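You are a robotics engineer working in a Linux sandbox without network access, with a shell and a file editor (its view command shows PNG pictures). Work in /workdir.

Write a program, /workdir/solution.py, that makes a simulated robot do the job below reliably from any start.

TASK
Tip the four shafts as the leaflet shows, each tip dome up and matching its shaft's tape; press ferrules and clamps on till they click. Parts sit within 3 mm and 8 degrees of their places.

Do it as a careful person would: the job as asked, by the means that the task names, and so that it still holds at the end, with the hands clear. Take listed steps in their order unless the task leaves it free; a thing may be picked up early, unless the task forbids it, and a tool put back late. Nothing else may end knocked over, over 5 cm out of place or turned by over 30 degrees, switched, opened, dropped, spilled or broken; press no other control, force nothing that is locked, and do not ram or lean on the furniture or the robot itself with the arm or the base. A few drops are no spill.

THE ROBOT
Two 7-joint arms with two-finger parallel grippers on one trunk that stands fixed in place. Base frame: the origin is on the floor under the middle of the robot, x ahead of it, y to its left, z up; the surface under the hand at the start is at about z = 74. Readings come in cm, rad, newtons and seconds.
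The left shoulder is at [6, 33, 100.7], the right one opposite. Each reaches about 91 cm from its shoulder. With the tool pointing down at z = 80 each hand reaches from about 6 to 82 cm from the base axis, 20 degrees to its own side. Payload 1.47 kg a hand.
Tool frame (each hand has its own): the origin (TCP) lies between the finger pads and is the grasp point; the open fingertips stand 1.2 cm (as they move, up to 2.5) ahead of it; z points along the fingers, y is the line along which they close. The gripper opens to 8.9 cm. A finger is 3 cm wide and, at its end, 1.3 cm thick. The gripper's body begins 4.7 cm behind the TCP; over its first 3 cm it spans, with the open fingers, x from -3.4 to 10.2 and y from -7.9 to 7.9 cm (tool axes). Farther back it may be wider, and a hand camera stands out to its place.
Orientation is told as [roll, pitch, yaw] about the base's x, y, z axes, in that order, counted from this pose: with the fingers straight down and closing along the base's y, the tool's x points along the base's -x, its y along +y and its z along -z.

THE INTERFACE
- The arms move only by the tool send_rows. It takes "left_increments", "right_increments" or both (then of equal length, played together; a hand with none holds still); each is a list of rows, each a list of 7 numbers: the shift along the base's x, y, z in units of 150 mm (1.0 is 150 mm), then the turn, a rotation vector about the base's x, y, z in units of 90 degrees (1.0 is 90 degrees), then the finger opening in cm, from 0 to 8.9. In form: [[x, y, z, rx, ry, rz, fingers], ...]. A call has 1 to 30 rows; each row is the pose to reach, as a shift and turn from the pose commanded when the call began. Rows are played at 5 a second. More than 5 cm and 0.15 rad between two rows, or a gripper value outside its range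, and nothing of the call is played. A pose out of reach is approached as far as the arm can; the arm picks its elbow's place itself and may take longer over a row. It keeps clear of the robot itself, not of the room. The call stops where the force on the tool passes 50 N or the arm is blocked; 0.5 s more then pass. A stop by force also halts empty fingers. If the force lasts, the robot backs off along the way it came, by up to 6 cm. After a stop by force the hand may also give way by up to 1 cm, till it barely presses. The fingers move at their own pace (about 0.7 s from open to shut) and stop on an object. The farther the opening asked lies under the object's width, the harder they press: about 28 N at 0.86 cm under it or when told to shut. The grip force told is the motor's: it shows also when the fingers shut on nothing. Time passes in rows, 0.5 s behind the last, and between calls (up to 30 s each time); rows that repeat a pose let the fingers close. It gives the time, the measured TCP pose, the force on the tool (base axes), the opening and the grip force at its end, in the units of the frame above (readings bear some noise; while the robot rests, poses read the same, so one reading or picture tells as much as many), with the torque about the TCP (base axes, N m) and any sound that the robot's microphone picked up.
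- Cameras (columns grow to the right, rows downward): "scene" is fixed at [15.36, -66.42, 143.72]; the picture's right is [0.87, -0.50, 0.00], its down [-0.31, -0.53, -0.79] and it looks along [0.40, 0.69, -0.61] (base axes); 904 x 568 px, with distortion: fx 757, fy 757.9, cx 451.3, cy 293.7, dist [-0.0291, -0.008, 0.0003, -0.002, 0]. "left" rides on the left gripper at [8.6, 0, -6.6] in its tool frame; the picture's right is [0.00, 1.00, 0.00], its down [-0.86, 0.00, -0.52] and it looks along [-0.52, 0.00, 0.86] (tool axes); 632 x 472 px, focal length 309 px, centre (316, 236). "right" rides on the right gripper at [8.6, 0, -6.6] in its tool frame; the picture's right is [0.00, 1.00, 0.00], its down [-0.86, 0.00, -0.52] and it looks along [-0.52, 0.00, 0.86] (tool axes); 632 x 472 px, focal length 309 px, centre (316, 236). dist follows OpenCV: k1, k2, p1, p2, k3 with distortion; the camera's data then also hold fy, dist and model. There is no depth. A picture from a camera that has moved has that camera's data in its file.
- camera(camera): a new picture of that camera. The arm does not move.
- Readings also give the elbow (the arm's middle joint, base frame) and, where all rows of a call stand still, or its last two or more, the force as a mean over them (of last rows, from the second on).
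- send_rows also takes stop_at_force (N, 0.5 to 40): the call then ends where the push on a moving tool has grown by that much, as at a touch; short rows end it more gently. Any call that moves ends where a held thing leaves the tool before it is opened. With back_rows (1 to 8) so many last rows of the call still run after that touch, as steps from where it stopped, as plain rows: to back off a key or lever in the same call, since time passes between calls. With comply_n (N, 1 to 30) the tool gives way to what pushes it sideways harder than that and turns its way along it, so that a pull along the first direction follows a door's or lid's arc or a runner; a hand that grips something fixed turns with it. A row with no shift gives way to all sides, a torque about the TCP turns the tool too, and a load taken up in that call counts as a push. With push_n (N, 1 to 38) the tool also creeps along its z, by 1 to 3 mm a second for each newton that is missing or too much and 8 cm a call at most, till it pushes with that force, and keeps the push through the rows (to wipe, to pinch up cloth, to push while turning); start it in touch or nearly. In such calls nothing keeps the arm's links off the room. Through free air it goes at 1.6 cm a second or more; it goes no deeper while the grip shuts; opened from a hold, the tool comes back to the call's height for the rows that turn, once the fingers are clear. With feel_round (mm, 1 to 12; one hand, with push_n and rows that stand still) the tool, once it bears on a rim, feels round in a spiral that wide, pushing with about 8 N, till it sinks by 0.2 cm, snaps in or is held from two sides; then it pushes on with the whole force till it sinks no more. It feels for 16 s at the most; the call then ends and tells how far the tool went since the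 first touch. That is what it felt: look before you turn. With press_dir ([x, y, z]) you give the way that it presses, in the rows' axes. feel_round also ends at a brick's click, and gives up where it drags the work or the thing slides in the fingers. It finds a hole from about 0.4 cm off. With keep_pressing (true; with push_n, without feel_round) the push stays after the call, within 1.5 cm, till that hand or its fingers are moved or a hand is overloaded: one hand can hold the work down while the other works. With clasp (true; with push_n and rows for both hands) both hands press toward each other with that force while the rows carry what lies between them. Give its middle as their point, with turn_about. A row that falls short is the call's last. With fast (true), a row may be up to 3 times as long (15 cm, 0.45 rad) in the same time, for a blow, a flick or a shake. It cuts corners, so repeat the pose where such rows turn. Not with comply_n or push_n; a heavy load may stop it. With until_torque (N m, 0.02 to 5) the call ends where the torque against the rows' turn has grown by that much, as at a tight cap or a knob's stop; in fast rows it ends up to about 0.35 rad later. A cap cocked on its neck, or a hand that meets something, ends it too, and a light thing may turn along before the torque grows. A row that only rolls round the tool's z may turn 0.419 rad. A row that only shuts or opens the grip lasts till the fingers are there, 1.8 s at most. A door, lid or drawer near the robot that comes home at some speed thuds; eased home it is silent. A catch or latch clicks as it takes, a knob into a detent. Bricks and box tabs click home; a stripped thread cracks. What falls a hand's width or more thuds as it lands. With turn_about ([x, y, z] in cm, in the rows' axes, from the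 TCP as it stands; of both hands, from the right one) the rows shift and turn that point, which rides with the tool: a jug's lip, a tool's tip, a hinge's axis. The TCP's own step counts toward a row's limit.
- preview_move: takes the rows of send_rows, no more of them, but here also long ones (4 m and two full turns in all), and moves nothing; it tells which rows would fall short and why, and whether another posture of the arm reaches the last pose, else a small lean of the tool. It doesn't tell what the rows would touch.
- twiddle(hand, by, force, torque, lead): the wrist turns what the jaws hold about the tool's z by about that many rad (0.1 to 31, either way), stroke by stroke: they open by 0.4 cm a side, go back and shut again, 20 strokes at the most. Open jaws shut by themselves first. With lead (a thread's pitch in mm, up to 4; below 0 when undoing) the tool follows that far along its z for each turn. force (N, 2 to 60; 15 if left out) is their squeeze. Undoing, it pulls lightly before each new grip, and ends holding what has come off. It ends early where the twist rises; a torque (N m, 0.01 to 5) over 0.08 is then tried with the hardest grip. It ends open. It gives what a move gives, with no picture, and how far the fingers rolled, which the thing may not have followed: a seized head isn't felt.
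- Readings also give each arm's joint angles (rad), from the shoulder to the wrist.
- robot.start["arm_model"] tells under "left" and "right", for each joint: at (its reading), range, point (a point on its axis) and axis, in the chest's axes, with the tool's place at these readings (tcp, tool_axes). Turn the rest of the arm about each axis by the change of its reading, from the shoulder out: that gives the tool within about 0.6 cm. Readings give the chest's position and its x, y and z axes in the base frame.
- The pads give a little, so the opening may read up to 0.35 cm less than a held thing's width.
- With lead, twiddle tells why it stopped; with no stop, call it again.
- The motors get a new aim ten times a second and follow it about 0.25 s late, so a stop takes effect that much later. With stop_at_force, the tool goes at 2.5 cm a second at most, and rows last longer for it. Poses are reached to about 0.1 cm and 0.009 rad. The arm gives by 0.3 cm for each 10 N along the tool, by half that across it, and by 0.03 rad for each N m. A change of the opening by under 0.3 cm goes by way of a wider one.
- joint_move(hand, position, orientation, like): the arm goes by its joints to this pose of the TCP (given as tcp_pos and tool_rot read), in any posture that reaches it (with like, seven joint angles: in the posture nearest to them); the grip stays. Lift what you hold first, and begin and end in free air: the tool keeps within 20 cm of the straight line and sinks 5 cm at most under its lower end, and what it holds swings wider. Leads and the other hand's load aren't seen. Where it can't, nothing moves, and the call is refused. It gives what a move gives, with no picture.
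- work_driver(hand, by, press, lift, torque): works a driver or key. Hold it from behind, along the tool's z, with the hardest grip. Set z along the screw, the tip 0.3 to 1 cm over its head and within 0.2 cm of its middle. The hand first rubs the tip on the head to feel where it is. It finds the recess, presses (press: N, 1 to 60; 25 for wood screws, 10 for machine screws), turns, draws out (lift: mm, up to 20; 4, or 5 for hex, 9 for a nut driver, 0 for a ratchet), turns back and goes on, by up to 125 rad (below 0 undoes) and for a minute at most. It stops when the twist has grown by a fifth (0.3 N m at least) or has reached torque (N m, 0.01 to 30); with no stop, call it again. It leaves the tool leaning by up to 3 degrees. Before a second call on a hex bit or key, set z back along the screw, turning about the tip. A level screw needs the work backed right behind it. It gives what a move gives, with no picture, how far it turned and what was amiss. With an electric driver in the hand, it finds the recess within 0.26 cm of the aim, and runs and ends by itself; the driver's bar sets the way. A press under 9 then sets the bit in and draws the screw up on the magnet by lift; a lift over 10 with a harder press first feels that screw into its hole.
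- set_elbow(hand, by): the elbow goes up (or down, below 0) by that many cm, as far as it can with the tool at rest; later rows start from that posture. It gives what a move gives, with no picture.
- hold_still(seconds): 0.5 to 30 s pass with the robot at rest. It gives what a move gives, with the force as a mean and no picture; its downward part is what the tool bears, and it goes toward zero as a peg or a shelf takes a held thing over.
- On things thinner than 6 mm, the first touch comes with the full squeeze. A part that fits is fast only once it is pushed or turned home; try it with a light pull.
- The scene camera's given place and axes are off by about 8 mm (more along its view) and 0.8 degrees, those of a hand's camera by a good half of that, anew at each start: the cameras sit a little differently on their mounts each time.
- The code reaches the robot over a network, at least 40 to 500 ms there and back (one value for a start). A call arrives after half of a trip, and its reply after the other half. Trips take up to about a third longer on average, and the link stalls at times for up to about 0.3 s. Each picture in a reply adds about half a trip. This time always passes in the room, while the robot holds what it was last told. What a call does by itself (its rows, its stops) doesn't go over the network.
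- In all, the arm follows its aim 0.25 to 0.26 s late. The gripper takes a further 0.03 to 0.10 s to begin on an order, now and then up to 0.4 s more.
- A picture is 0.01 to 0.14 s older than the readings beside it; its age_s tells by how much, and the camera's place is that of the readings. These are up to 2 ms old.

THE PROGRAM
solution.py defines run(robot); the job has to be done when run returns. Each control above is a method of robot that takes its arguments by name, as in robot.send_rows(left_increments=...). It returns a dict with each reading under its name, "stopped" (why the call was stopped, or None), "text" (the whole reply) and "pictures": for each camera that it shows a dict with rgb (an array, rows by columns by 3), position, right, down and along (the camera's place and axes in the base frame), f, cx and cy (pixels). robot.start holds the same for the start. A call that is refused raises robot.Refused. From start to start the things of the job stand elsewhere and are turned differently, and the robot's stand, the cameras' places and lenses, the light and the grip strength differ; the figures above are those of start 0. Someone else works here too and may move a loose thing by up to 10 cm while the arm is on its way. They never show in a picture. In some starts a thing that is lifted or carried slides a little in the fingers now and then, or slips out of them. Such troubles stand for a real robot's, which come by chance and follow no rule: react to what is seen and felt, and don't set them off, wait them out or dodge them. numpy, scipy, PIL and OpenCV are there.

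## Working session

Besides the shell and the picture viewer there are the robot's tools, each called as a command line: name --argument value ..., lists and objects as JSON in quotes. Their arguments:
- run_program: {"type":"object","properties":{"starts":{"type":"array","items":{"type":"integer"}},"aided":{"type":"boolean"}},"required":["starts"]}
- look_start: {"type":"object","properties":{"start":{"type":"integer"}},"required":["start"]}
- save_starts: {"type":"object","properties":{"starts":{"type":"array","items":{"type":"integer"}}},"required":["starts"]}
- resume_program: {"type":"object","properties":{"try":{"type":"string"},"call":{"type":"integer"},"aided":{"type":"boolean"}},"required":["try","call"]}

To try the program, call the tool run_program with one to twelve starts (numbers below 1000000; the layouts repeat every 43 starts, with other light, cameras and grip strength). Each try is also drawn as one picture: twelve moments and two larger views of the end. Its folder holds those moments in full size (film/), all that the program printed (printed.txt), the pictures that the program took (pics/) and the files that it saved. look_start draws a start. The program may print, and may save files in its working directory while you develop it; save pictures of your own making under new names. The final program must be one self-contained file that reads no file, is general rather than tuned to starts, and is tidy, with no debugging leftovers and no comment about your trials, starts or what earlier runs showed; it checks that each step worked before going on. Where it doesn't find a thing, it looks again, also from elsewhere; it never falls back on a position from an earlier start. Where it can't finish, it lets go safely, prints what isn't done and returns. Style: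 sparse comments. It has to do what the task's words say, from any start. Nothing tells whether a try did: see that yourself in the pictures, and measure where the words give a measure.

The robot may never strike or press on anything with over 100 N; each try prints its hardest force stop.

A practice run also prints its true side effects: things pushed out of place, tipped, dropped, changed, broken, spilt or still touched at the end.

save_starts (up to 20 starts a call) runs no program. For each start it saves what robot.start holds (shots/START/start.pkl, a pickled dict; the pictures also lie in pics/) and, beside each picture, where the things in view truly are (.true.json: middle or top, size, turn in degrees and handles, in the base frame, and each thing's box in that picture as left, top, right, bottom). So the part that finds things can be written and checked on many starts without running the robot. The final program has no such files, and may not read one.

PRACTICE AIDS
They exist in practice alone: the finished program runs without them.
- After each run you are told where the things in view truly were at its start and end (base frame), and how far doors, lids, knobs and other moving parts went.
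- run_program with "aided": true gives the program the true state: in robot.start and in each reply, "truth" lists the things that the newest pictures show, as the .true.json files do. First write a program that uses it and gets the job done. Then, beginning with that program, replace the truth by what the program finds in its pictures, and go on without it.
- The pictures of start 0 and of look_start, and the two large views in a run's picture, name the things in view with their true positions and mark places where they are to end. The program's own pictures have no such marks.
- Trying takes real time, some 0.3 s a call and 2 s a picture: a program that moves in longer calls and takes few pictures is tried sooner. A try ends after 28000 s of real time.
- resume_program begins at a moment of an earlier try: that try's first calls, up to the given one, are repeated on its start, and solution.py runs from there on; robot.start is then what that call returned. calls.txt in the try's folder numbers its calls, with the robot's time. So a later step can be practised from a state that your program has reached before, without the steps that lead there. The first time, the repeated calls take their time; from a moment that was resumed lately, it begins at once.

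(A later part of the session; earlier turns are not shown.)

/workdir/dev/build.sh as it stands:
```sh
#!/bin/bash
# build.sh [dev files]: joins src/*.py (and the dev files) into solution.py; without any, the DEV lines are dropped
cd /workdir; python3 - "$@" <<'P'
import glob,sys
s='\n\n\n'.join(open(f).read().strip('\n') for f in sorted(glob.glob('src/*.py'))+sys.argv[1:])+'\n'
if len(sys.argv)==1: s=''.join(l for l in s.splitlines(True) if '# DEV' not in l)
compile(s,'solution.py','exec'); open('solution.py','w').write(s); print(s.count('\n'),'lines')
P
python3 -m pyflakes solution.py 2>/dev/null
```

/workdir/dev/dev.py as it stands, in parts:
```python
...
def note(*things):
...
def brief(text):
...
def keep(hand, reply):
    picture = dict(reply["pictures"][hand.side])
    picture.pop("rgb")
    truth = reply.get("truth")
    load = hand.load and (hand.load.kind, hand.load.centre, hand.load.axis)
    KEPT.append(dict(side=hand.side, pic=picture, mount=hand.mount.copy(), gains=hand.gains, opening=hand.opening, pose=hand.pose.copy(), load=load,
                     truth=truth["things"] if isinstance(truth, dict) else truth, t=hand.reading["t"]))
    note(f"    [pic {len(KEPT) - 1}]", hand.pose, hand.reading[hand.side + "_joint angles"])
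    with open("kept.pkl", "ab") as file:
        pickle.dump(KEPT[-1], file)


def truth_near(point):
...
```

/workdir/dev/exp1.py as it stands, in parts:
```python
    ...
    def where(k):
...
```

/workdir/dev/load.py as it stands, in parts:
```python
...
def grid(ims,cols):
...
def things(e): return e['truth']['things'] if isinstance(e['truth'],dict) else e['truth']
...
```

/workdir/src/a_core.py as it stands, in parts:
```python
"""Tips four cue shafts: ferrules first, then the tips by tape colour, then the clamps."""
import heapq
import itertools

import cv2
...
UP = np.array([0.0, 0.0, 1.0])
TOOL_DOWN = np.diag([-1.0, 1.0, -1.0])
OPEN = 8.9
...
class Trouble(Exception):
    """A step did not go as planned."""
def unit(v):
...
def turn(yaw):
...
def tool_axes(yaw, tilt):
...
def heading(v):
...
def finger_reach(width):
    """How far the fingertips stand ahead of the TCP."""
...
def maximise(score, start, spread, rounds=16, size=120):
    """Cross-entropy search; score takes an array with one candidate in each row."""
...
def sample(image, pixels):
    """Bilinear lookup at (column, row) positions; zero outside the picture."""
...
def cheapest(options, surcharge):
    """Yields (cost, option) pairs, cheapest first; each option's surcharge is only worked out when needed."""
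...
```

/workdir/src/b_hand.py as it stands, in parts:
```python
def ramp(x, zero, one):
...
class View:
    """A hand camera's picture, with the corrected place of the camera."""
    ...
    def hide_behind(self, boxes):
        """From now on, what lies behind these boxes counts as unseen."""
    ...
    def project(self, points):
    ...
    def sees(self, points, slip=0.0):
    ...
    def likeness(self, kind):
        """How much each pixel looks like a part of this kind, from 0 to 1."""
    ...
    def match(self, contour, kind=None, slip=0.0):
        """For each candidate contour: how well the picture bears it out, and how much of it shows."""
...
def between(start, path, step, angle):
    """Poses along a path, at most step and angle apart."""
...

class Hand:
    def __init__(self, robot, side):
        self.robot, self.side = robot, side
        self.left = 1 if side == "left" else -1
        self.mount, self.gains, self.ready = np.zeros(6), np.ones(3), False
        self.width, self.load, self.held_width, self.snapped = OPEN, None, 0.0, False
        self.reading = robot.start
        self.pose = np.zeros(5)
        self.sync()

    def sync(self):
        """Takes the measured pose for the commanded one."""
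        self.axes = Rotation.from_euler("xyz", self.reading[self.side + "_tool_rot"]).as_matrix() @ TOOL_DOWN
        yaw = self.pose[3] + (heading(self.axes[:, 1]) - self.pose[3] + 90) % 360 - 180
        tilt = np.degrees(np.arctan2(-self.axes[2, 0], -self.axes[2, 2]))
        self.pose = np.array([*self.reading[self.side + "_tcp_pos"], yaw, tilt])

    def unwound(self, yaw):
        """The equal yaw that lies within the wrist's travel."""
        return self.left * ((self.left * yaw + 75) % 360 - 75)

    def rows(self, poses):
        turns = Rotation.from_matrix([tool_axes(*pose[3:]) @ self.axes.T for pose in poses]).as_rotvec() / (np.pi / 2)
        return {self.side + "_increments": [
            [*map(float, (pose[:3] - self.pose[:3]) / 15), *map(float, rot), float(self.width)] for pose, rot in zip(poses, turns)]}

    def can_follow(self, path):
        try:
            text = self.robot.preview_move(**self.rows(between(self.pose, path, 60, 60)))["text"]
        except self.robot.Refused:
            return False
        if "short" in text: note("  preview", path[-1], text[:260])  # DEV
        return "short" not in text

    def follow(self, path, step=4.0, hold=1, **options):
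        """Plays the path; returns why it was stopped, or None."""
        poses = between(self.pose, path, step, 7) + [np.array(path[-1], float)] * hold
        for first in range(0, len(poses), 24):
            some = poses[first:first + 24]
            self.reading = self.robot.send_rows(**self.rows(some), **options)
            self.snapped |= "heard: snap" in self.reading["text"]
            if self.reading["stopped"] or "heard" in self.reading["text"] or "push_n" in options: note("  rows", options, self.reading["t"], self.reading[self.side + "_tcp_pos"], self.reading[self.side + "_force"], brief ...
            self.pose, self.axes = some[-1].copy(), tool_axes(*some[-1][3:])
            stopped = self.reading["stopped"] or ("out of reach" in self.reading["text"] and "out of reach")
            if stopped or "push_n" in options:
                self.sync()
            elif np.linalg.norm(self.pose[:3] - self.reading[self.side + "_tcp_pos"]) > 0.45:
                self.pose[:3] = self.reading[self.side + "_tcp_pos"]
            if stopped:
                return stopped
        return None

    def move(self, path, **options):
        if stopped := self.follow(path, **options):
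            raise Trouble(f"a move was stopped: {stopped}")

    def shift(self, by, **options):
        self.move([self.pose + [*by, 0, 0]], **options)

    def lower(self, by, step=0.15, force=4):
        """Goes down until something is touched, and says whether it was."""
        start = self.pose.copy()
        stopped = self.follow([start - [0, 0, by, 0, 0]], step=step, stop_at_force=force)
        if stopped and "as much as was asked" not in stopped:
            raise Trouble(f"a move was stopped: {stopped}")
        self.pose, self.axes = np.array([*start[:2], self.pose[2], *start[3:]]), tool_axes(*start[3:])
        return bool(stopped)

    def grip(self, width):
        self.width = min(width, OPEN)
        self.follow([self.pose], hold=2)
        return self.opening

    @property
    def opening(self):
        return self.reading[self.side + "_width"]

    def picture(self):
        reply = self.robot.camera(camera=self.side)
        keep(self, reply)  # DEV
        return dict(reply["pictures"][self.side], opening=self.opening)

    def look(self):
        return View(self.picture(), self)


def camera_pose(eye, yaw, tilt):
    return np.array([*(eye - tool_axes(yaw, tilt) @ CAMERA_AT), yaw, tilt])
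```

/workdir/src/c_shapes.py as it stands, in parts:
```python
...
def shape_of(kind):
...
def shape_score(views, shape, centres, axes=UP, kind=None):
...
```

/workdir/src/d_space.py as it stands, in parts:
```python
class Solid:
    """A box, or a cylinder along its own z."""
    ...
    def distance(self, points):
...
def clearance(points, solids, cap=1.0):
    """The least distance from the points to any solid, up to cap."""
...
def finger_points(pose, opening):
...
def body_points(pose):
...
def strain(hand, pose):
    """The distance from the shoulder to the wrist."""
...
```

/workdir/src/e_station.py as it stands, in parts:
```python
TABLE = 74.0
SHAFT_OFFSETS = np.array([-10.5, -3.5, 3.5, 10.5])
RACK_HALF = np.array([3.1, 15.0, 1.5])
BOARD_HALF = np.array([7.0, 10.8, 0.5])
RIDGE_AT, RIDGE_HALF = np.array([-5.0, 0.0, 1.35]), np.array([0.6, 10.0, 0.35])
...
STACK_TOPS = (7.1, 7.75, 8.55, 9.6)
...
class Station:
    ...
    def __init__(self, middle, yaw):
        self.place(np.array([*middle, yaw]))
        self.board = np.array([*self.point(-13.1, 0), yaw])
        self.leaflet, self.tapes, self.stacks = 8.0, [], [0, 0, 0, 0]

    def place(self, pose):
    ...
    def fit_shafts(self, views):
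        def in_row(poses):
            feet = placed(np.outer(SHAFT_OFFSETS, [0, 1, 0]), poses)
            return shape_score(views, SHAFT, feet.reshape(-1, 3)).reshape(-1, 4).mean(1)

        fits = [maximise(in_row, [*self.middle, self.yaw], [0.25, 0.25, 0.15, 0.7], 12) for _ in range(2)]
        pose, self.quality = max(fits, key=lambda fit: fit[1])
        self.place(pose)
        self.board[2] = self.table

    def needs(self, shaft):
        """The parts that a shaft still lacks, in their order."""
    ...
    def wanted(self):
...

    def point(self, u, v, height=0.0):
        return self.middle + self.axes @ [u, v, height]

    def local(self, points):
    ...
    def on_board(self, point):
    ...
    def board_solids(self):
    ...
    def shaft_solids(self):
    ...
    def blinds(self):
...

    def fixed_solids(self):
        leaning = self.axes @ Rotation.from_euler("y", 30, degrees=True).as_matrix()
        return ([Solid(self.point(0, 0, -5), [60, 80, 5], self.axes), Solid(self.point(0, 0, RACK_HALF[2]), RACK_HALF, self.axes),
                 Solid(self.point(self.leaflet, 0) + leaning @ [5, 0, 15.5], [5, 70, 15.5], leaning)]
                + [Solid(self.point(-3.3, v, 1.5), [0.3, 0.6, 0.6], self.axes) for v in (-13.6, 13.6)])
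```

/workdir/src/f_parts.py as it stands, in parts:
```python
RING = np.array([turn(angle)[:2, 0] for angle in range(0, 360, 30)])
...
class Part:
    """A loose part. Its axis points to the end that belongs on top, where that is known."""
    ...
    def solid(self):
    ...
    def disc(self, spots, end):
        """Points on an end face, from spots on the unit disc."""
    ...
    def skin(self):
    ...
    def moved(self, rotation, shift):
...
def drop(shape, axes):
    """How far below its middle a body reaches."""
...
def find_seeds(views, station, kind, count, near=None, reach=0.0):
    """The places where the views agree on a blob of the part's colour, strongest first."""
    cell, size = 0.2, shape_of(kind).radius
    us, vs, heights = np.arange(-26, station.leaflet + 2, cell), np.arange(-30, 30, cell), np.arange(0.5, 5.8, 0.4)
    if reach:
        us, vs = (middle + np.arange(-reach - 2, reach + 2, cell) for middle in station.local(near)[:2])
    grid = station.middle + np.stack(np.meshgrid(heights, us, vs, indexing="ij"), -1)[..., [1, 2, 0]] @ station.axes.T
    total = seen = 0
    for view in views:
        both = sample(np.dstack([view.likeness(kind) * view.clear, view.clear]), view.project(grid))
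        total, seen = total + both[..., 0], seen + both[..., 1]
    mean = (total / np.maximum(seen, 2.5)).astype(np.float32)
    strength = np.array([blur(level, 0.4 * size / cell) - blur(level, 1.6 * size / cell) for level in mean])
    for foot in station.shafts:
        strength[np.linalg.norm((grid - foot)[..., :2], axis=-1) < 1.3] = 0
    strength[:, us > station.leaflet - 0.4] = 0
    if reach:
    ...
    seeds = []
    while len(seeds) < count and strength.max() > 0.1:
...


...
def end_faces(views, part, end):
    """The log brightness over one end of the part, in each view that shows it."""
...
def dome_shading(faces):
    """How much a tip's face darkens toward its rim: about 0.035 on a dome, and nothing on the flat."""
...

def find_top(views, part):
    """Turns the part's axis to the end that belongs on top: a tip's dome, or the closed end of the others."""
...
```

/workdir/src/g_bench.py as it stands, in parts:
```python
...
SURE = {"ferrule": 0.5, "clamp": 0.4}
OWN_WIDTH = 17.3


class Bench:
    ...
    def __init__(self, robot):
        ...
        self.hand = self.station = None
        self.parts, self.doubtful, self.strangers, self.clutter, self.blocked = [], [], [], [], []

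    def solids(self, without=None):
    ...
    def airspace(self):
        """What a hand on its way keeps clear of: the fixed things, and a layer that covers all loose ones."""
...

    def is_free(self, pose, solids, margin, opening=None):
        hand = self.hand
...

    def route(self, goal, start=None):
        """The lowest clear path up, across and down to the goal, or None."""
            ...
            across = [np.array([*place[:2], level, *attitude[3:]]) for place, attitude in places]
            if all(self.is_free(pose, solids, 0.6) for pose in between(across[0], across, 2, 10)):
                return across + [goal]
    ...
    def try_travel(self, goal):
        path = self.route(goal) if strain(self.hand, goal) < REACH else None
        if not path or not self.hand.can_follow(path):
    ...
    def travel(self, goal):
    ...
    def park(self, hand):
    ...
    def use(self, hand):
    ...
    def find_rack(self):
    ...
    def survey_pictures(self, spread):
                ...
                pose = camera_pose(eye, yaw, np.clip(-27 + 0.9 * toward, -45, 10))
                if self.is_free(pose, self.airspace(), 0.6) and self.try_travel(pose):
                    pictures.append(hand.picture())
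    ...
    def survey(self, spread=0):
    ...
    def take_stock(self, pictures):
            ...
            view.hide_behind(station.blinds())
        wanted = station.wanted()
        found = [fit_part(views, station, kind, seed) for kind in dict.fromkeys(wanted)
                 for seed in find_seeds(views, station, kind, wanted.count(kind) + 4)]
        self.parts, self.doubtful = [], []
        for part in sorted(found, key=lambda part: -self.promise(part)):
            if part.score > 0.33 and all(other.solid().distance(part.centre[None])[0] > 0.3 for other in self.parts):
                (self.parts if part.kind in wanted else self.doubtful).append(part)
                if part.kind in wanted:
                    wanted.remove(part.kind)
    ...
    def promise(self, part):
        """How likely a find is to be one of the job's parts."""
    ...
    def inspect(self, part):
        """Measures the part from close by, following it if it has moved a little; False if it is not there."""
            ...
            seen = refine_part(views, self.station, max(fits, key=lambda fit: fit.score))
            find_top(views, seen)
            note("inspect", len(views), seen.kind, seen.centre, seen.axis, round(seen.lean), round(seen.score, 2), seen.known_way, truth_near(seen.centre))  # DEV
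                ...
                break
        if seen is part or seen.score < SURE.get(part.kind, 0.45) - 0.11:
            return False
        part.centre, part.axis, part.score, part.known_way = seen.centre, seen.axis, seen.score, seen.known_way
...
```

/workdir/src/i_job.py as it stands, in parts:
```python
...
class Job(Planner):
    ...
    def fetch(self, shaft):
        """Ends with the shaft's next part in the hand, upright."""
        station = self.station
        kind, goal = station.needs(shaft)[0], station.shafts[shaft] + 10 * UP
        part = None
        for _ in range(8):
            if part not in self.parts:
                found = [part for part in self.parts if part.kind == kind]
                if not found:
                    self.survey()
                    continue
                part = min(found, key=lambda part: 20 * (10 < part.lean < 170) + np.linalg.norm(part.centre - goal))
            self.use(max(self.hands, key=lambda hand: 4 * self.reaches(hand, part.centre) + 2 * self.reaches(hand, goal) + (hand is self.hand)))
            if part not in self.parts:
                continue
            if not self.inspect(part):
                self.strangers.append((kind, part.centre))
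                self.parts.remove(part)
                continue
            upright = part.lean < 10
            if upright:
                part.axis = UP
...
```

```bash
cd /workdir && cp -r src /tmp/src_v1 && python3 - <<'E'
import re
def sub(f,a,b,n=1):
    s=open(f).read(); assert s.count(a)>=1,(f,a); open(f,'w').write(s.replace(a,b) if n==0 else s.replace(a,b,n))
f='src/b_hand.py'
s=open(f).read()
i=s.index('class Hand:'); j=s.index('def camera_pose')
s=s[:i]+'''class Hand:
    def __init__(self, robot, side):
        self.robot, self.side = robot, side
        self.left = 1 if side == "left" else -1
        self.mount, self.gains, self.ready = np.zeros(6), np.ones(3), False
        self.width, self.grasp, self.held_width, self.snapped = OPEN, None, 0.0, False
        self.reading, self.offsets = robot.start, []
        self.pose, self.axes = np.zeros(5), np.eye(3)
        self.sync()

    def read(self, name):
        return np.array(self.reading[f"{self.side}_{name}"])

    @property
    def opening(self):
        return float(self.read("width"))

    def sync(self):
        """Takes the measured pose for the commanded one."""
        self.pose[:3], self.offsets = self.read("tcp_pos"), []
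        axes = Rotation.from_euler("xyz", self.read("tool_rot")).as_matrix() @ TOOL_DOWN
        if np.abs(axes - self.axes).max() > 0.02:
            self.axes = axes
            self.pose[3] += (heading(axes[:, 1]) - self.pose[3] + 90) % 360 - 180
            self.pose[4] = np.degrees(np.arctan2(-axes[2, 0], -axes[2, 2]))

    def trim(self):
        """Corrects the commanded position by the latest readings taken in free air."""
        if self.offsets:
            mean = np.mean(self.offsets[-8:], 0)
            self.pose[:3] += mean
            self.offsets = [offset - mean for offset in self.offsets[-8:]]

    def unwound(self, yaw):
        """The equal yaw that lies within the wrist's travel."""
        return self.left * ((self.left * yaw + 75) % 360 - 75)

    def rows(self, poses):
        turns = Rotation.from_matrix([tool_axes(*pose[3:]) @ self.axes.T for pose in poses]).as_rotvec() / (np.pi / 2)
        for k in range(1, len(turns)):
            turns[k] = min(turns[k], turns[k] - 4 * unit(turns[k]), key=lambda way: np.linalg.norm(way - turns[k - 1]))
        return {self.side + "_increments": [
            [*map(float, (pose[:3] - self.pose[:3]) / 15), *map(float, rot), float(self.width)] for pose, rot in zip(poses, turns)]}

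    def heed(self, reply):
        self.snapped |= any(line.startswith("heard") and "snap" in line for line in reply["text"].splitlines())
        return reply

    def can_follow(self, path):
        try:
            text = self.heed(self.robot.preview_move(**self.rows(between(self.pose, path, 60, 60))))["text"]
        except self.robot.Refused:
            return False
        if "short" in text: note("  preview", path[-1], text[:200])  # DEV
        return "short" not in text

    def follow(self, path, step=4.0, hold=1, **options):
        """Plays the path; returns why it was stopped, or None."""
        poses = between(self.pose, path, step, 7) + [np.array(path[-1], float)] * hold
        for first in range(0, len(poses), 24):
            some = poses[first:first + 24]
            self.reading = self.heed(self.robot.send_rows(**self.rows(some), **options))
            if self.reading["stopped"] or "heard" in self.reading["text"] or "push_n" in options: note("  rows", options, self.reading["t"], self.read("tcp_pos"), self.read("force"), brief(self.reading["text"]))  # DEV
            self.pose, self.axes = some[-1].copy(), tool_axes(*some[-1][3:])
            stopped = self.reading["stopped"] or ("out of reach" in self.reading["text"] and "out of reach")
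            if stopped or "push_n" in options:
                self.sync()
            elif np.linalg.norm(self.read("force")) < 2.5:
                self.offsets.append(self.read("tcp_pos") - self.pose[:3])
            if stopped:
                return stopped
        return None

    def move(self, path, **options):
        if stopped := self.follow(path, **options):
            raise Trouble(f"a move was stopped: {stopped}")

    def shift(self, by, **options):
        self.move([self.pose + [*by, 0, 0]], **options)

    def lower(self, by, step=0.15, force=4):
        """Goes down until something is touched, and says whether it was."""
        start = self.pose.copy()
        stopped = self.follow([start - [0, 0, by, 0, 0]], step=step, hold=0, stop_at_force=force)
        if stopped and "as much as was asked" not in stopped:
            raise Trouble(f"a move was stopped: {stopped}")
        self.pose[:2], push = start[:2], self.read("force")[2]
        if push > force:
            self.shift(0.03 * (push - 1) * UP)
        return bool(stopped) or push > force

    def press(self, force, rows=3, **options):
        """Pushes along the fingers; returns how high the TCP then is."""
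        self.follow([self.pose], hold=rows, push_n=force, **options)
        return self.pose[2]

    def grip(self, width):
        self.width = min(width, OPEN)
        self.follow([self.pose], hold=1)
        return self.opening

    def picture(self):
        reply = self.heed(self.robot.camera(camera=self.side))
        keep(self, reply)  # DEV
        return dict(reply["pictures"][self.side], opening=self.opening)

    def look(self):
        return View(self.picture(), self)


'''+s[j:]
open(f,'w').write(s)

sub('src/a_core.py','import heapq\nimport itertools\n','import functools\nimport heapq\nimport itertools\n')
sub('dev/dev.py','load = hand.load and (hand.load.kind, hand.load.centre, hand.load.axis)','load = hand.grasp and (hand.grasp.load.kind, hand.grasp.load.centre, hand.grasp.load.axis)')

f='src/e_station.py'
sub(f,'''        self.place(pose)
        self.board[2] = self.table
''','''        if abs(pose[2] - TABLE) < 0.3:
            pose[2] = TABLE
        self.place(pose)
        self.board[2] = self.table
''')
sub(f,'''    def point(self, u, v, height=0.0):''','''    def top(self, shaft):
        return self.shafts[shaft] + STACK_TOPS[self.stacks[shaft]] * UP

    def is_on(self, shaft, point):
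        return np.linalg.norm((point - self.shafts[shaft])[:2]) < 1.8 and point[2] > self.table + 5.8

    def point(self, u, v, height=0.0):''')
f='src/f_parts.py'
sub(f,'''        us, vs = (middle + np.arange(-reach - 2, reach + 2, cell) for middle in station.local(near)[:2])
''','''        us, vs = (middle + np.arange(-reach - 2, reach + 2, cell) for middle in station.local(near)[:2])
        heights = np.arange(max(near[2] - station.table - 2, 0.5), near[2] - station.table + 2.2, 0.4)
''')
sub(f,'''        strength[np.linalg.norm((grid - foot)[..., :2], axis=-1) < 1.3] = 0
''','''        strength[(np.linalg.norm((grid - foot)[..., :2], axis=-1) < 1.3) & (grid[..., 2] < foot[2] + 6.3)] = 0
''')
s=open(f).read()
i=s.index('def find_top')
s=s[:i]+'''def find_top(views, part, guess):
    """Turns the part's axis to the end that belongs on top: a tip's dome, or the closed end of the others."""
    votes = []
    for end in (1, -1):
        faces = end_faces(views, part, end)
        if faces and part.shape is not TIP:
            votes.append(end * np.clip(0.06 - np.median([np.median(np.abs(face - np.median(face))) for face in faces]), -0.06, 1))
        elif faces and end * part.axis[2] > 0.5:
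            votes.append(end * (dome_shading(faces) - 0.008))
    note("  top votes", part.kind, part.axis, np.array(votes) * 100)  # DEV
    part.known_way = bool(votes)
    if (sum(votes) if votes else part.axis @ guess) < 0:
        part.axis = -part.axis
'''
open(f,'w').write(s)

f='src/g_bench.py'
sub(f,'''        station = self.station
        return station.fixed_solids() + station.shaft_solids() + [Solid(station.point(0, 0), [28, 80, 6.2], station.axes)]
''','''        station = self.station
        layers = [Solid(station.point(0, 0), [28, 80, LAYER], station.axes)] + station.yards(7, 7)
        return station.fixed_solids() + station.shaft_solids() + layers + [part.solid() for part in self.perched()]

    def perched(self):
        """The loose parts that sit on a shaft."""
        return [part for part in self.parts if any(self.station.is_on(shaft, part.centre) for shaft in range(4))]

    def hand_points(self, pose):
        hand = self.hand
        points = [finger_points(pose, hand.width)[::3], body_points(pose)]
        if hand.grasp:
            points.append(hand.grasp.load.moved(tool_axes(*pose[3:]), pose[:3]).skin())
        return np.vstack(points)

    def above(self, pose):
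        """The pose raised until the hand and its load are over all loose things."""
        return pose + [0, 0, max(self.station.table + LAYER + 0.7 - self.hand_points(pose)[:, 2].min(), 2.0), 0, 0]
''')
s=open(f).read()
i=s.index('    def is_free'); j=s.index('    def route')
s=s[:i]+'''    def is_free(self, pose, solids, margin=0.6):
        return clearance(self.hand_points(pose), solids, margin) >= margin

'''+s[j:]
s=s.replace('self.is_free(pose, solids, 0.6)','self.is_free(pose, solids)').replace('self.airspace(), 0.6)','self.airspace())')
s=s.replace('OWN_WIDTH = 17.3\n','LAYER = 6.2\n')
s=s.replace('''        path = self.route(goal) if strain''','''        self.hand.trim()
        path = self.route(goal) if strain''')
s=s.replace('''        wanted = station.wanted()
        found =''','''        wanted, self.parts, self.doubtful = station.wanted(), self.perched(), []
        for part in self.parts:
            if part.kind in wanted:
                wanted.remove(part.kind)
        found =''')
s=s.replace('''        self.parts, self.doubtful = [], []
        for part in sorted(found, key=lambda part: -self.promise(part)):
            if part.score > 0.33 and all(other.solid().distance(part.centre[None])[0] > 0.3 for other in self.parts):
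''','''        for part in sorted(found, key=lambda part: -self.promise(part)):
            taken = station.shaft_solids() + [other.solid() for other in self.parts]
            if part.score > 0.33 and clearance(part.centre[None], taken) > 0.3:
''')
s=s.replace('find_top(views, seen)','find_top(views, seen, part.axis)')
s=s.replace('''        if seen is part or seen.score < SURE.get(part.kind, 0.45) - 0.11:
''','''        abroad = abs(self.station.local(seen.centre)[1]) > OWN_WIDTH
        if seen is part or seen.score < SURE.get(part.kind, 0.45) - (0.02 if abroad else 0.11):
''')
open(f,'w').write(s)
f='src/e_station.py'
sub(f,'''    def fixed_solids(self):''','''    def yards(self, left, right):
        """The neighbours' places on either side, up to these heights."""
        return [Solid(self.point(0, side * (OWN_WIDTH + 30)), [28, 30, height], self.axes) for side, height in ((1, left), (-1, right))]

    def fixed_solids(self):''')
sub(f,'RACK_HALF =','OWN_WIDTH = 17.3\nRACK_HALF =')
E
cat > src/h_grasp.py <<'E'
TILTS = (-60, 30)
# How high above an upright part's foot the fingertips may hold it for fitting, best first.
GRIP_HEIGHTS = {"ferrule": (0.85, 1.2), "clamp": (3.0,)}


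class Grasp:
    """A hold on a part whose middle lies across (along the tool's x) and depth behind the fingertips.

    swing is the change of tilt with which the part is then set down."""

    def __init__(self, part, yaw, tilt, across, depth, spare, swing=0.0, width=None):
        self.part, self.swing, self.width = part, swing, width or 2 * part.shape.radius
        self.opening = self.width + spare
        self.pose = np.array([*(part.centre - tool_axes(yaw, tilt) @ [across, 0, finger_reach(self.width) - depth]), yaw, tilt])
        self.gap = drop(part.shape, part.axis) - finger_drop(tilt, across, depth)

    @functools.cached_property
    def load(self):
        """The part in the tool's frame."""
        axes = tool_axes(*self.pose[3:])
        return self.part.moved(axes.T, -axes.T @ self.pose[:3])


def finger_drop(tilt, across, depth):
    """How far below a held part's middle the fingers reach."""
    c, s = np.cos(np.radians(tilt)), np.sin(np.radians(tilt))
    return depth * c - across * s + 1.5 * abs(s)


def awkward(hand, yaw):
    return max(abs(yaw * hand.left - 100) - 100, 0) / 100 + abs(yaw - hand.pose[3]) / 1500


def reaches(hand, point):
    return strain(hand, np.array([*(point + 2.5 * UP), 0, 0])) < REACH - 1.5


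def fitting_grasps(hand, part):
    """Holds from straight above on an upright part, each with its cost."""
    heights = GRIP_HEIGHTS.get(part.kind, (0.25,))
    for yaw, across, height, spare in itertools.product(range(-30, 300, 10), (0, 0.45, -0.45, 0.85, -0.85, 1.1, -1.1), heights, (1.5, 0.8)):
        cost = awkward(hand, yaw * hand.left) + across ** 2 + height - heights[0] + 0.4 * (1.5 - spare)
        yield cost, Grasp(part, yaw * hand.left, 0, across, part.shape.half - height, spare)


def moving_grasps(hand, part, turning):
    """Holds by which a part can be set down elsewhere: as it lies, or turned toward upright."""
    shape = part.shape
    if part.lean < 10 or part.lean > 170:
        yaws = [hand.left * yaw for yaw in range(-30, 300, 15)]
    else:
        yaws = [hand.unwound(heading(part.axis) + flip) for flip in (0, 180)]
    if part.lean > 130:
        finals = {90: 0, 100: 0.1, 105: 0.3} if shape is TIP else {90: 0, 100: 0.3}
    else:
        finals = {0: 0, 15: 0.1, 25: 0.25, 35: 0.5} if shape is TIP else {0: 0, 7: 0.2} if shape is CLAMP else {0: 0, 7: 0.1, 14: 0.3}
    walls = np.concatenate([np.arange(low + 0.03, high, 0.06) for _, low, high in shape.walls])
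    across, depth = (grid.ravel() for grid in np.meshgrid(np.arange(-3, 3.01, 0.1), np.arange(-2.2, 3, 0.1)))
    for yaw, tilt in itertools.product(yaws, np.arange(TILTS[0], TILTS[1] + 1, 5)):
        lean = np.degrees(np.arctan2(-part.axis @ turn(yaw)[:, 0], part.axis[2]))
        swings = {np.sign(lean) * final - lean: cost for final, cost in finals.items()} if turning else {0: abs(tilt) / 60}
        if turning and part.lean > 170:
            swings.update({-swing: cost for swing, cost in swings.items()})
        swings = {swing: cost for swing, cost in swings.items() if TILTS[0] - 3 <= tilt + swing <= TILTS[1] + 3}
        if not swings:
            continue
        axis = part.axis @ tool_axes(yaw, tilt)
        back = depth[:, None] - walls * axis[2]
        inside = np.minimum(1.5 - np.abs(across[:, None] + walls * axis[0]), np.minimum(back, 3 - back))
        held = 0.06 * ramp(inside, 0, 0.35).sum(1) / (0.45 if shape is TIP else 0.7)
        gap = drop(shape, part.axis) - finger_drop(tilt, across, depth)
        for swing, cost in swings.items():
            fall = finger_drop(tilt + swing, across, depth) - drop(shape, tool_axes(yaw, tilt + swing) @ axis)
            cost = (cost + awkward(hand, yaw) + 3 * (1 - np.minimum(held, 1)) ** 2 + 1.5 * np.maximum(fall + 0.1, 0)
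                    + 0.03 * np.abs(across) + (max(abs(tilt + 10), abs(tilt + swing + 10)) / 90) ** 2)
            for least, spare in itertools.product((0.05, 0.35, 1.1), (1.5, 0.8)):
                k = np.where((gap > least) & (held > 0.3) & (fall < 0.7), cost, np.inf).argmin()
                if gap[k] > least and held[k] > 0.3 and fall[k] < 0.7:
                    yield cost[k] + 0.4 * (1.5 - spare), Grasp(part, yaw, tilt, across[k], depth[k], spare, swing)
    if not turning and abs(part.lean - 90) < 12:
        for flip, across, depth, spare in itertools.product((90, 270), (0, 0.7, -0.7, 1.1, -1.1), (0.4, 0.0), (1.5, 0.8)):
            yaw = hand.unwound(heading(part.axis) + flip)
            yield 1.2 - depth + across ** 2 + awkward(hand, yaw), Grasp(part, yaw, 0, across, depth, spare, width=2 * shape.half)


class Planner(Bench):
    """Chooses grasps and places that the room and the arm allow."""

    def crowding(self, pose, opening, floor, solids):
        """What it costs that the hand comes near things; infinite if it would touch them."""
        if strain(self.hand, pose) > REACH:
            return np.inf
        fingers = finger_points(pose, opening)
        room = clearance(fingers, [solid for solid in solids if solid.centre[2] + solid.span[2] > floor[2] + 0.3], 0.8)
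        if room < 0.12:
            return np.inf
        body = body_points(pose)
        room = min(room, clearance(body, solids, 1.1) - 0.3)
        if room < 0.12:
            return np.inf
        points, station = np.vstack([fingers[::2], body]), self.station
        posts = [Solid([*point[:2], station.table], [0.3, 0.3, point[2] - station.table], rounded=True)
                 for point in self.clutter if np.linalg.norm((point - pose[:3])[:2]) < 16 and np.linalg.norm((point - floor)[:2]) > 1.4]
        trespass = -0.4 * max(clearance(points, station.yards(2, 7), 0), -3) + 2 * (0.5 - max(clearance(points, posts, 0.5), -0.3))
        return 2.5 * (0.8 - room) ** 2 + trespass

    def clear_grasps(self, part, options, solids=None):
        solids, floor = solids or self.solids(part), np.array([*part.centre[:2], part.bottom])
        tried = [yaw for place, yaw in self.blocked if np.linalg.norm(place - part.centre) < 0.8]

        def surcharge(grasp):
            again = sum(abs(np.cos(np.radians(yaw - grasp.pose[3]))) ** 8 for yaw in tried)
            return self.crowding(grasp.pose, grasp.opening, floor, solids) + again

        return cheapest(options, surcharge)

    def can_grip(self, part, solids, turning_only=False):
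        """Whether the part could be taken from among these solids."""
        options = list(fitting_grasps(self.hand, part) if part.lean < 10 else moving_grasps(self.hand, part, True))
        if not turning_only:
            options += moving_grasps(self.hand, part, False)
        return next(self.clear_grasps(part, options, solids), (np.inf,))[0] < (2.5 if turning_only else 4)

    def way_to(self, goal, start=None):
        """A path to the goal that ends with a straight descent, or None."""
        path = self.route(self.above(goal), start)
        return path and path + [goal]

    def first_in_reach(self, grasps):
        for cost, grasp in itertools.islice(grasps, 0, 60, 5):
            path = self.way_to(grasp.pose)
            if path and self.hand.can_follow(path):
                note("plan", round(cost, 2), grasp.pose, grasp.load.centre, grasp.opening)  # DEV
                return grasp
        return None

    def free_spots(self, solids):
        """The level places with the most room round them, each with its cost."""
        station, spots = self.station, []
        for u, v in itertools.product(np.arange(-19, -4, 0.9), np.arange(-14.4, 14.5, 0.9)):
            spot = station.point(u, v)
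            inside = (BOARD_HALF - np.abs((spot - station.board[:3]) @ turn(station.board[3])))[:2].min()
            if inside > 1.6 or inside < -1.6:
                spot[2] += 1.0 * (inside > 0)
                above = [solid for solid in solids if solid.centre[2] + solid.span[2] > spot[2] + 0.3]
                room = clearance(spot + np.outer([0.4, 1.5, 3, 4.5], UP), above, 3.2)
                if room > 1.8:
                    remote = sum(not reaches(hand, spot) for hand in self.hands)
                    spots.append((3.2 - room + 0.01 * abs(v) + 0.3 * (inside < 0) + remote, spot))
        return sorted(spots, key=lambda spot: spot[0])[:80]

    def places(self, grasp, solids, spots):
        """Poses at which the held part rests on a free spot, best first, with the part as it then lies."""
        hand, tilt, options = self.hand, grasp.pose[4] + grasp.swing, []
        for yaw in hand.left * np.arange(-30, 300, 15):
            laid = grasp.load.moved(tool_axes(yaw, tilt), 0)
            sink = max(-laid.bottom, -finger_points(np.array([0, 0, 0, yaw, tilt]), grasp.width)[:, 2].min())
            cost = awkward(hand, yaw) + 0.8 * (1 + laid.axis @ self.station.axes[:, 0]) * (50 < laid.lean < 130)
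            options += [(cost + room, (np.array([*(spot - laid.centre)[:2], spot[2] + sink, yaw, tilt]), spot)) for room, spot in spots]
        for _, (pose, spot) in cheapest(options, lambda option: self.crowding(option[0], grasp.width + 1.5, option[1], solids)):
            laid = grasp.load.moved(tool_axes(*pose[3:]), pose[:3])
            laid.axis = UP if laid.lean < 50 else -UP if laid.lean > 130 else unit(laid.axis * [1, 1, 0])
            laid.centre[2] = spot[2] + drop(laid.shape, laid.axis)
            yield pose, laid

    def plan_move(self, part, turning, shun=()):
        """A grasp, and a pose at which to let go with the part as it then lies; or None."""
        solids, tried = self.solids(part), []
        spots = self.free_spots(solids + list(shun))
        for cost, grasp in self.clear_grasps(part, moving_grasps(self.hand, part, turning)):
            if any(np.abs([*(grasp.pose - other.pose)[3:], grasp.swing - other.swing]).max() < 8 for other in tried):
                continue
            tried.append(grasp)
            if len(tried) > 8 or cost > 4:
                break
            path = self.way_to(grasp.pose)
            if not path or not self.hand.can_follow(path):
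                continue
            for pose, laid in itertools.islice(self.places(grasp, solids, spots), 0, 60, 6):
                onward = (shun or self.can_grip(laid, solids, True)) and self.way_to(pose, grasp.pose)
                if onward and self.hand.can_follow(path[-3:] + onward):
                    note("plan move", turning, round(cost, 2), grasp.pose, grasp.load.centre, "gap", round(grasp.gap, 2), grasp.swing, pose, laid.centre, laid.axis)  # DEV
                    return grasp, (pose, laid)
        return None

    def plan_slide(self, part):
        """The smallest shift of the board that lets the fingers get at the part, or None."""
        station = self.station
        board, found = station.board, None
        for length, (u, v) in itertools.product((1.8, 2.6), ((-1, 0), (0, 1), (0, -1), (1, 0))):
            shift = station.axes @ [u, v, 0] * length
            station.board = board + [*shift, 0]
            u, v, _ = station.local(station.board[:3] - station.board_home) + station.local(np.zeros(3)) * -1
            if found is None and -2.8 < u < 0.8 and abs(v) < 2.8 and self.can_grip(part, self.solids(part)):
                found = shift
        station.board = board
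        return found
E
python3 - <<'E'
f='/workdir/src/h_grasp.py'
s=open(f).read()
s=s.replace('''            u, v, _ = station.local(station.board[:3] - station.board_home) + station.local(np.zeros(3)) * -1
            if found is None and -2.8 < u < 0.8 and abs(v) < 2.8 and self.can_grip(part, self.solids(part)):
''','''            u, v, _ = (station.slid + shift) @ station.axes
            if found is None and -2.8 < u < 0.3 and abs(v) < 2.8 and self.can_grip(part, self.solids(part)):
''')
open(f,'w').write(s)
f='/workdir/src/e_station.py'
s=open(f).read()
s=s.replace('''        self.leaflet, self.tapes, self.stacks = 8.0, [], [0, 0, 0, 0]
''','''        self.slid, self.leaflet, self.tapes, self.stacks = np.zeros(3), 8.0, [], [0, 0, 0, 0]
''')
open(f,'w').write(s)
E
rm src/i_job.py
cat > src/i_handle.py <<'E'
def sight_part(view, part, reach):
    """Where the view shows a part of known height and attitude, and how surely."""
    def score(shifts):
        return shape_score([view], part.shape, part.centre + shifts, part.axis, part.kind) - 0.02 * (shifts ** 2).sum(1) / reach ** 2

    shift, value = max((maximise(score, np.zeros(3), [spread, spread, 0], 10) for spread in (reach / 3, reach)), key=lambda fit: fit[1])
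    return part.centre + shift, value


class Handler(Planner):
    """Takes parts and sets them down."""

    def is_intruded(self, view, pose):
        """Whether a clamp that is not known of shows where the hand is about to go."""
        points = np.vstack([finger_points(pose, self.hand.width + 1)[::5], body_points(pose)])
        points = points[points[:, 2] < self.station.table + LAYER - 0.6]
        if len(points) < 20 or any(np.linalg.norm(place - pose[:3]) < 2 for place in self.alarms):
            return False
        known = [part.solid() for part in self.parts] + self.station.shaft_solids()
        hidden = np.min([Solid(box.centre, box.half + 0.4, box.axes).hit(view.eye, points - view.eye) for box in known], 0) < 999
        orange = view.sees(points) * sample(view.likeness("clamp"), view.project(points)) > 0.5
        note("  intruder", round((orange & ~hidden).mean(), 3))  # DEV
        return (orange & ~hidden).mean() > 0.03

    def approach(self, pose, height):
        """Comes down on the pose as far as this height over it, watching and feeling for things in the way."""
        hand = self.hand
        self.travel(self.above(pose))
        if self.is_intruded(hand.look(), pose):
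            self.alarms.append(pose[:3])
            raise Trouble("something has come in the way")
        hand.trim()
        hand.move([[*pose[:2], *hand.pose[2:]]], hold=0)
        if hand.pose[2] > pose[2] + height + 0.1 and hand.lower(hand.pose[2] - pose[2] - height, step=0.5):
            raise Trouble("the hand met something")

    def take(self, grasp):
        """Grips the part and lifts it a little."""
        hand, part = self.hand, grasp.part
        self.blocked.append((part.centre, grasp.pose[3]))
        hand.grip(grasp.opening)
        self.approach(grasp.pose, 2 * drop(part.shape, part.axis) - grasp.gap + 0.6)
        view = hand.look()
        view.hide_behind(self.station.blinds())
        centre, score = sight_part(view, part, 0.3)
        note("hover", centre - part.centre, round(score, 2), view.tcp - hand.pose[:3], truth_near(part.centre))  # DEV
        if score < 0.25 or np.linalg.norm(centre - part.centre) > 0.6:
            raise Trouble("the part is not where it was")
        hand.shift([*(grasp.pose[:3] + centre - part.centre - view.tcp)[:2], -0.2], hold=0)
        hand.trim()
        if hand.lower(hand.pose[2] - grasp.pose[2], step=0.3):
            if hand.pose[2] > grasp.pose[2] + 0.4:
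                raise Trouble("the fingers met something")
            hand.shift(0.1 * UP)
        width = hand.grip(grasp.width - 0.6)
        note("  grip", width, hand.read("gripper_force"), hand.read("force"), round(hand.read("tcp_pos")[2] - grasp.pose[2], 2))  # DEV
        if abs(width - grasp.width + 0.05) > 0.25 or hand.read("gripper_force") < 6:
            hand.grip(grasp.opening)
            raise Trouble("the grip missed")
        self.blocked.pop()
        self.parts.remove(part)
        hand.grasp, hand.held_width, hand.snapped = grasp, width, False
        hand.shift(1.5 * UP, step=0.5, hold=0)
        self.check_hold()

    def holds(self):
        return self.hand.grasp is not None and self.hand.opening > self.hand.held_width - 0.25

    def check_hold(self):
        if not self.holds():
            raise Trouble("the part slipped out")

    def let_go(self, rise):
        hand = self.hand
        hand.grip(hand.held_width + 0.4)
        hand.grip(hand.held_width + 1.2)
        hand.grasp = None
        hand.shift(rise * UP, step=1.0, hold=0)

    def set_down(self, planned=None):
        """Puts the held part on a free spot."""
        hand, solids = self.hand, self.solids()
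        others = itertools.islice(self.places(hand.grasp, solids, self.free_spots(solids)), 0, 600, 15)
        occupied = []
        for pose, laid in itertools.chain([planned] if planned else [], others):
            if any(np.linalg.norm(laid.centre - spot) < 4 for spot in occupied) or not self.try_travel(self.above(pose)):
                continue
            self.check_hold()
            hand.trim()
            touched = hand.lower(hand.pose[2] - pose[2] - 0.8, step=0.5) or hand.lower(1.4)
            note("  set down", touched, hand.pose - pose)  # DEV
            if hand.pose[2] < pose[2] + 1.0 or len(occupied) > 1:
                hand.shift(0.1 * UP, hold=0)
                self.parts.append(laid)
                return self.let_go(2 * laid.shape.half + 1)
            occupied.append(laid.centre)
        raise Trouble("no place to set the part down")

    def move_part(self, part, turning, shun=()):
        """Sets the part down on a free spot; False if no way to do so was found."""
        plan = self.plan_move(part, turning, shun)
        if plan:
            self.take(plan[0])
            self.set_down(plan[1])
        return bool(plan)

    def slide_board(self, shift):
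        """Draws the board by its ridge."""
        hand, station = self.hand, self.station
        ridge = station.board_solids()[1]
        solids, options = [solid for solid in self.solids() if not np.allclose(solid.centre, ridge.centre)], []
        for v, flip in itertools.product(np.arange(-8, 8.1, 1), (0, 180)):
            piece = Part("ridge", station.on_board(RIDGE_AT + [0, v, 0]), UP, 0)
            grasp = Grasp(piece, hand.unwound(station.board[3] + 90 + flip), 0, 0, 0.1, 1.5, width=2 * RIDGE_HALF[0])
            options.append((0.1 * abs(v) + awkward(hand, grasp.pose[3]), grasp))
        grasp = self.first_in_reach(cheapest(options, lambda grasp: self.crowding(grasp.pose, grasp.opening, grasp.part.centre - 0.35 * UP, solids)))
        if not grasp:
            raise Trouble("no way to grip the board")
        hand.grip(grasp.opening)
        self.approach(grasp.pose, 0)
        width = hand.grip(grasp.width - 0.6)
        note("slide", shift, width, hand.read("force"))  # DEV
        if abs(width - grasp.width) < 0.3:
            station.slid = station.slid + shift
            hand.follow([hand.pose + [*shift, 0, 0]], step=0.2, stop_at_force=12)
        hand.grip(grasp.opening)
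        self.rise()
        self.survey()

    def make_room(self, part):
        """Moves a neighbouring part or the board out of the fingers' way; False if that would not help."""
        if self.can_grip(part, self.solids(part)):
            return False
        fixed = self.station.fixed_solids() + self.station.board_solids() + self.station.shaft_solids()
        near = sorted((other for other in self.parts if other is not part), key=lambda other: clearance(other.skin(), [part.solid()], 20))[:4]
        if not self.can_grip(part, fixed):
            parts, self.parts = self.parts, []
            shift = self.plan_slide(part)
            self.parts = parts
            if shift is not None:
                self.slide_board(shift)
            return shift is not None
        helpful = [other for other in near if self.can_grip(part, fixed + [third.solid() for third in near if third is not other])]
        shun = [Solid(part.centre, [5, 5, 8], rounded=True)]
        for other in helpful + [other for other in near if other not in helpful]:
            note("make room", other.kind, other.centre)  # DEV
            if not self.inspect(other):
                raise Trouble("a part is not where it was")
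            if (other.lean > 10 and self.move_part(other, True, shun)) or self.move_part(other, False, shun):
                return True
        return False

    def rise(self):
        """Goes straight up until the hand is over everything."""
        hand, solids = self.hand, self.airspace()
        height = next((height for height in np.arange(0, 14, 0.5) if self.is_free(hand.pose + [0, 0, height, 0, 0], solids)), 6)
        hand.follow([hand.pose + [0, 0, height + 0.5, 0, 0]], step=0.8)
E
cat > src/j_job.py <<'E'
SHAFT_SHAPES = (SHAFT, FERRULED_SHAFT, TIPPED_SHAFT, SHAFT_FOOT)
TIP_SEAT = STACK_TOPS[1] + TIP.half


def sight_shafts(view, station, shaft):
    """Where the view shows the foot of a shaft, judged from the whole row."""
    def score(shifts):
        sums = 0
        for k, (foot, stack) in enumerate(zip(station.shafts, station.stacks)):
            contour = SHAFT_SHAPES[stack].contour(view.eye, foot + shifts, UP + 0 * shifts)
            sums = sums + np.array(view.match(contour)) * (2 if k == shaft else 1)
        return sums[0] / (sums[1] + 20) - 0.1 * (shifts ** 2).sum(1)

    shift, value = max((maximise(score, np.zeros(3), [spread] * 3, 12) for spread in (0.08, 0.2)), key=lambda fit: fit[1])
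    note("  shafts", shift, round(value, 2))  # DEV
    return station.shafts[shaft] + shift


def sight_load(view, load):
    """The held part in the tool's frame, as the view shows it."""
    def varied(changes):
        return load.centre + changes[:, :3], Rotation.from_rotvec(np.outer(changes[:, 3], [0, 1, 0])).apply(load.axis)

    def score(changes):
        centres, axes = varied(changes)
        doubt = np.log1p((changes / [0.3, 0.08, 0.1, 0.02]) ** 2).sum(1)
        return shape_score([view], load.shape, view.tcp + centres @ view.tool.T, axes @ view.tool.T, load.kind) - 0.008 * doubt

    fits = [maximise(score, [0, 0, slid, 0], np.array([0.1, 0.05, 0.05, 0.01]) * wide, 12) for slid, wide in ((0, 0.6), (0, 1.5), (0, 4), (0.6, 3))]
    change, value = max(fits, key=lambda fit: fit[1])
    note("  load", load.kind, change * [1, 1, 1, 57], round(value, 2))  # DEV
    (centre,), (axis,) = varied(change[None])
    return Part(load.kind, centre, axis, value)


def shows_tip_in_clamp(view, foot):
    """Whether the clamp's windows show something much darker than the ferrule where the tip belongs."""
    toward = heading(view.eye - foot)
    wall = foot + np.array([0.66 * turn(toward + angle)[:, 0] for angle in range(-55, 56, 5)])
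    tip, ferrule = (np.percentile(view.colour(wall[:, None] + np.outer(heights, UP)).min(-1).mean(1), 85) for heights in ((7.9, 8.0, 8.1), (6.9, 7.2, 7.5)))
    note("  window", round(tip, 2), round(ferrule, 2))  # DEV
    return tip < 0.65 * ferrule


class Job(Handler):
    def hover(self, shaft, height):
        """Brings the held part's foot to this height over the top of the shaft."""
        hand, load = self.hand, self.hand.grasp.load
        for yaw in self.station.yaw + hand.left * np.array([0, 15, 30, -15, 50, 70]):
            foot = tool_axes(yaw, 0) @ (load.centre - load.shape.half * load.axis)
            if self.try_travel(np.array([*(self.station.top(shaft) + height * UP - foot), yaw, 0])):
                hand.trim()
                return self.check_hold()
        raise Trouble("no way to the shaft")

    def aim(self, shaft, heights):
        """Looks and comes down to each height in turn; returns where the TCP will be when part and shaft meet."""
        hand, station, contacts = self.hand, self.station, []
        for height in heights:
            view = hand.look()
            load = sight_load(view, hand.grasp.load)
            held = load.moved(view.tool, view.tcp)
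            view.hide_behind([held.solid()])
            top = sight_shafts(view, station, shaft) + station.top(shaft) - station.shafts[shaft]
            contacts.append(hand.pose[:3] + top - held.centre + held.shape.half * held.axis)
            note("aim", contacts[-1] - hand.pose[:3], contacts[-1], truth_near(held.centre), held.centre)  # DEV
            contact = np.median(contacts, 0)
            hand.move([[*(contact + height * UP), *hand.pose[3:]]], step=0.5)
            self.check_hold()
        return contact, load

    def fit_ferrule(self, shaft):
        hand = self.hand
        for _ in range(3):
            self.hover(shaft, 1.3)
            self.aim(shaft, [0.5])
            hand.lower(2.0, step=0.2)
            if not hand.snapped:
                hand.press(12, 1, feel_round=4)
            hand.press(12 if hand.snapped else 16)
            if hand.snapped:
                return self.let_go(3)
            self.check_hold()
            hand.shift(3 * UP, step=0.5)
        raise Trouble("the ferrule did not click")

    def tip_is_centred(self, shaft):
        hand, view = self.hand, self.hand.look()
        if hand.grasp:
            view.hide_behind([hand.grasp.load.moved(view.tool, view.tcp).solid()])
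        seat = sight_shafts(view, self.station, shaft) + TIP_SEAT * UP
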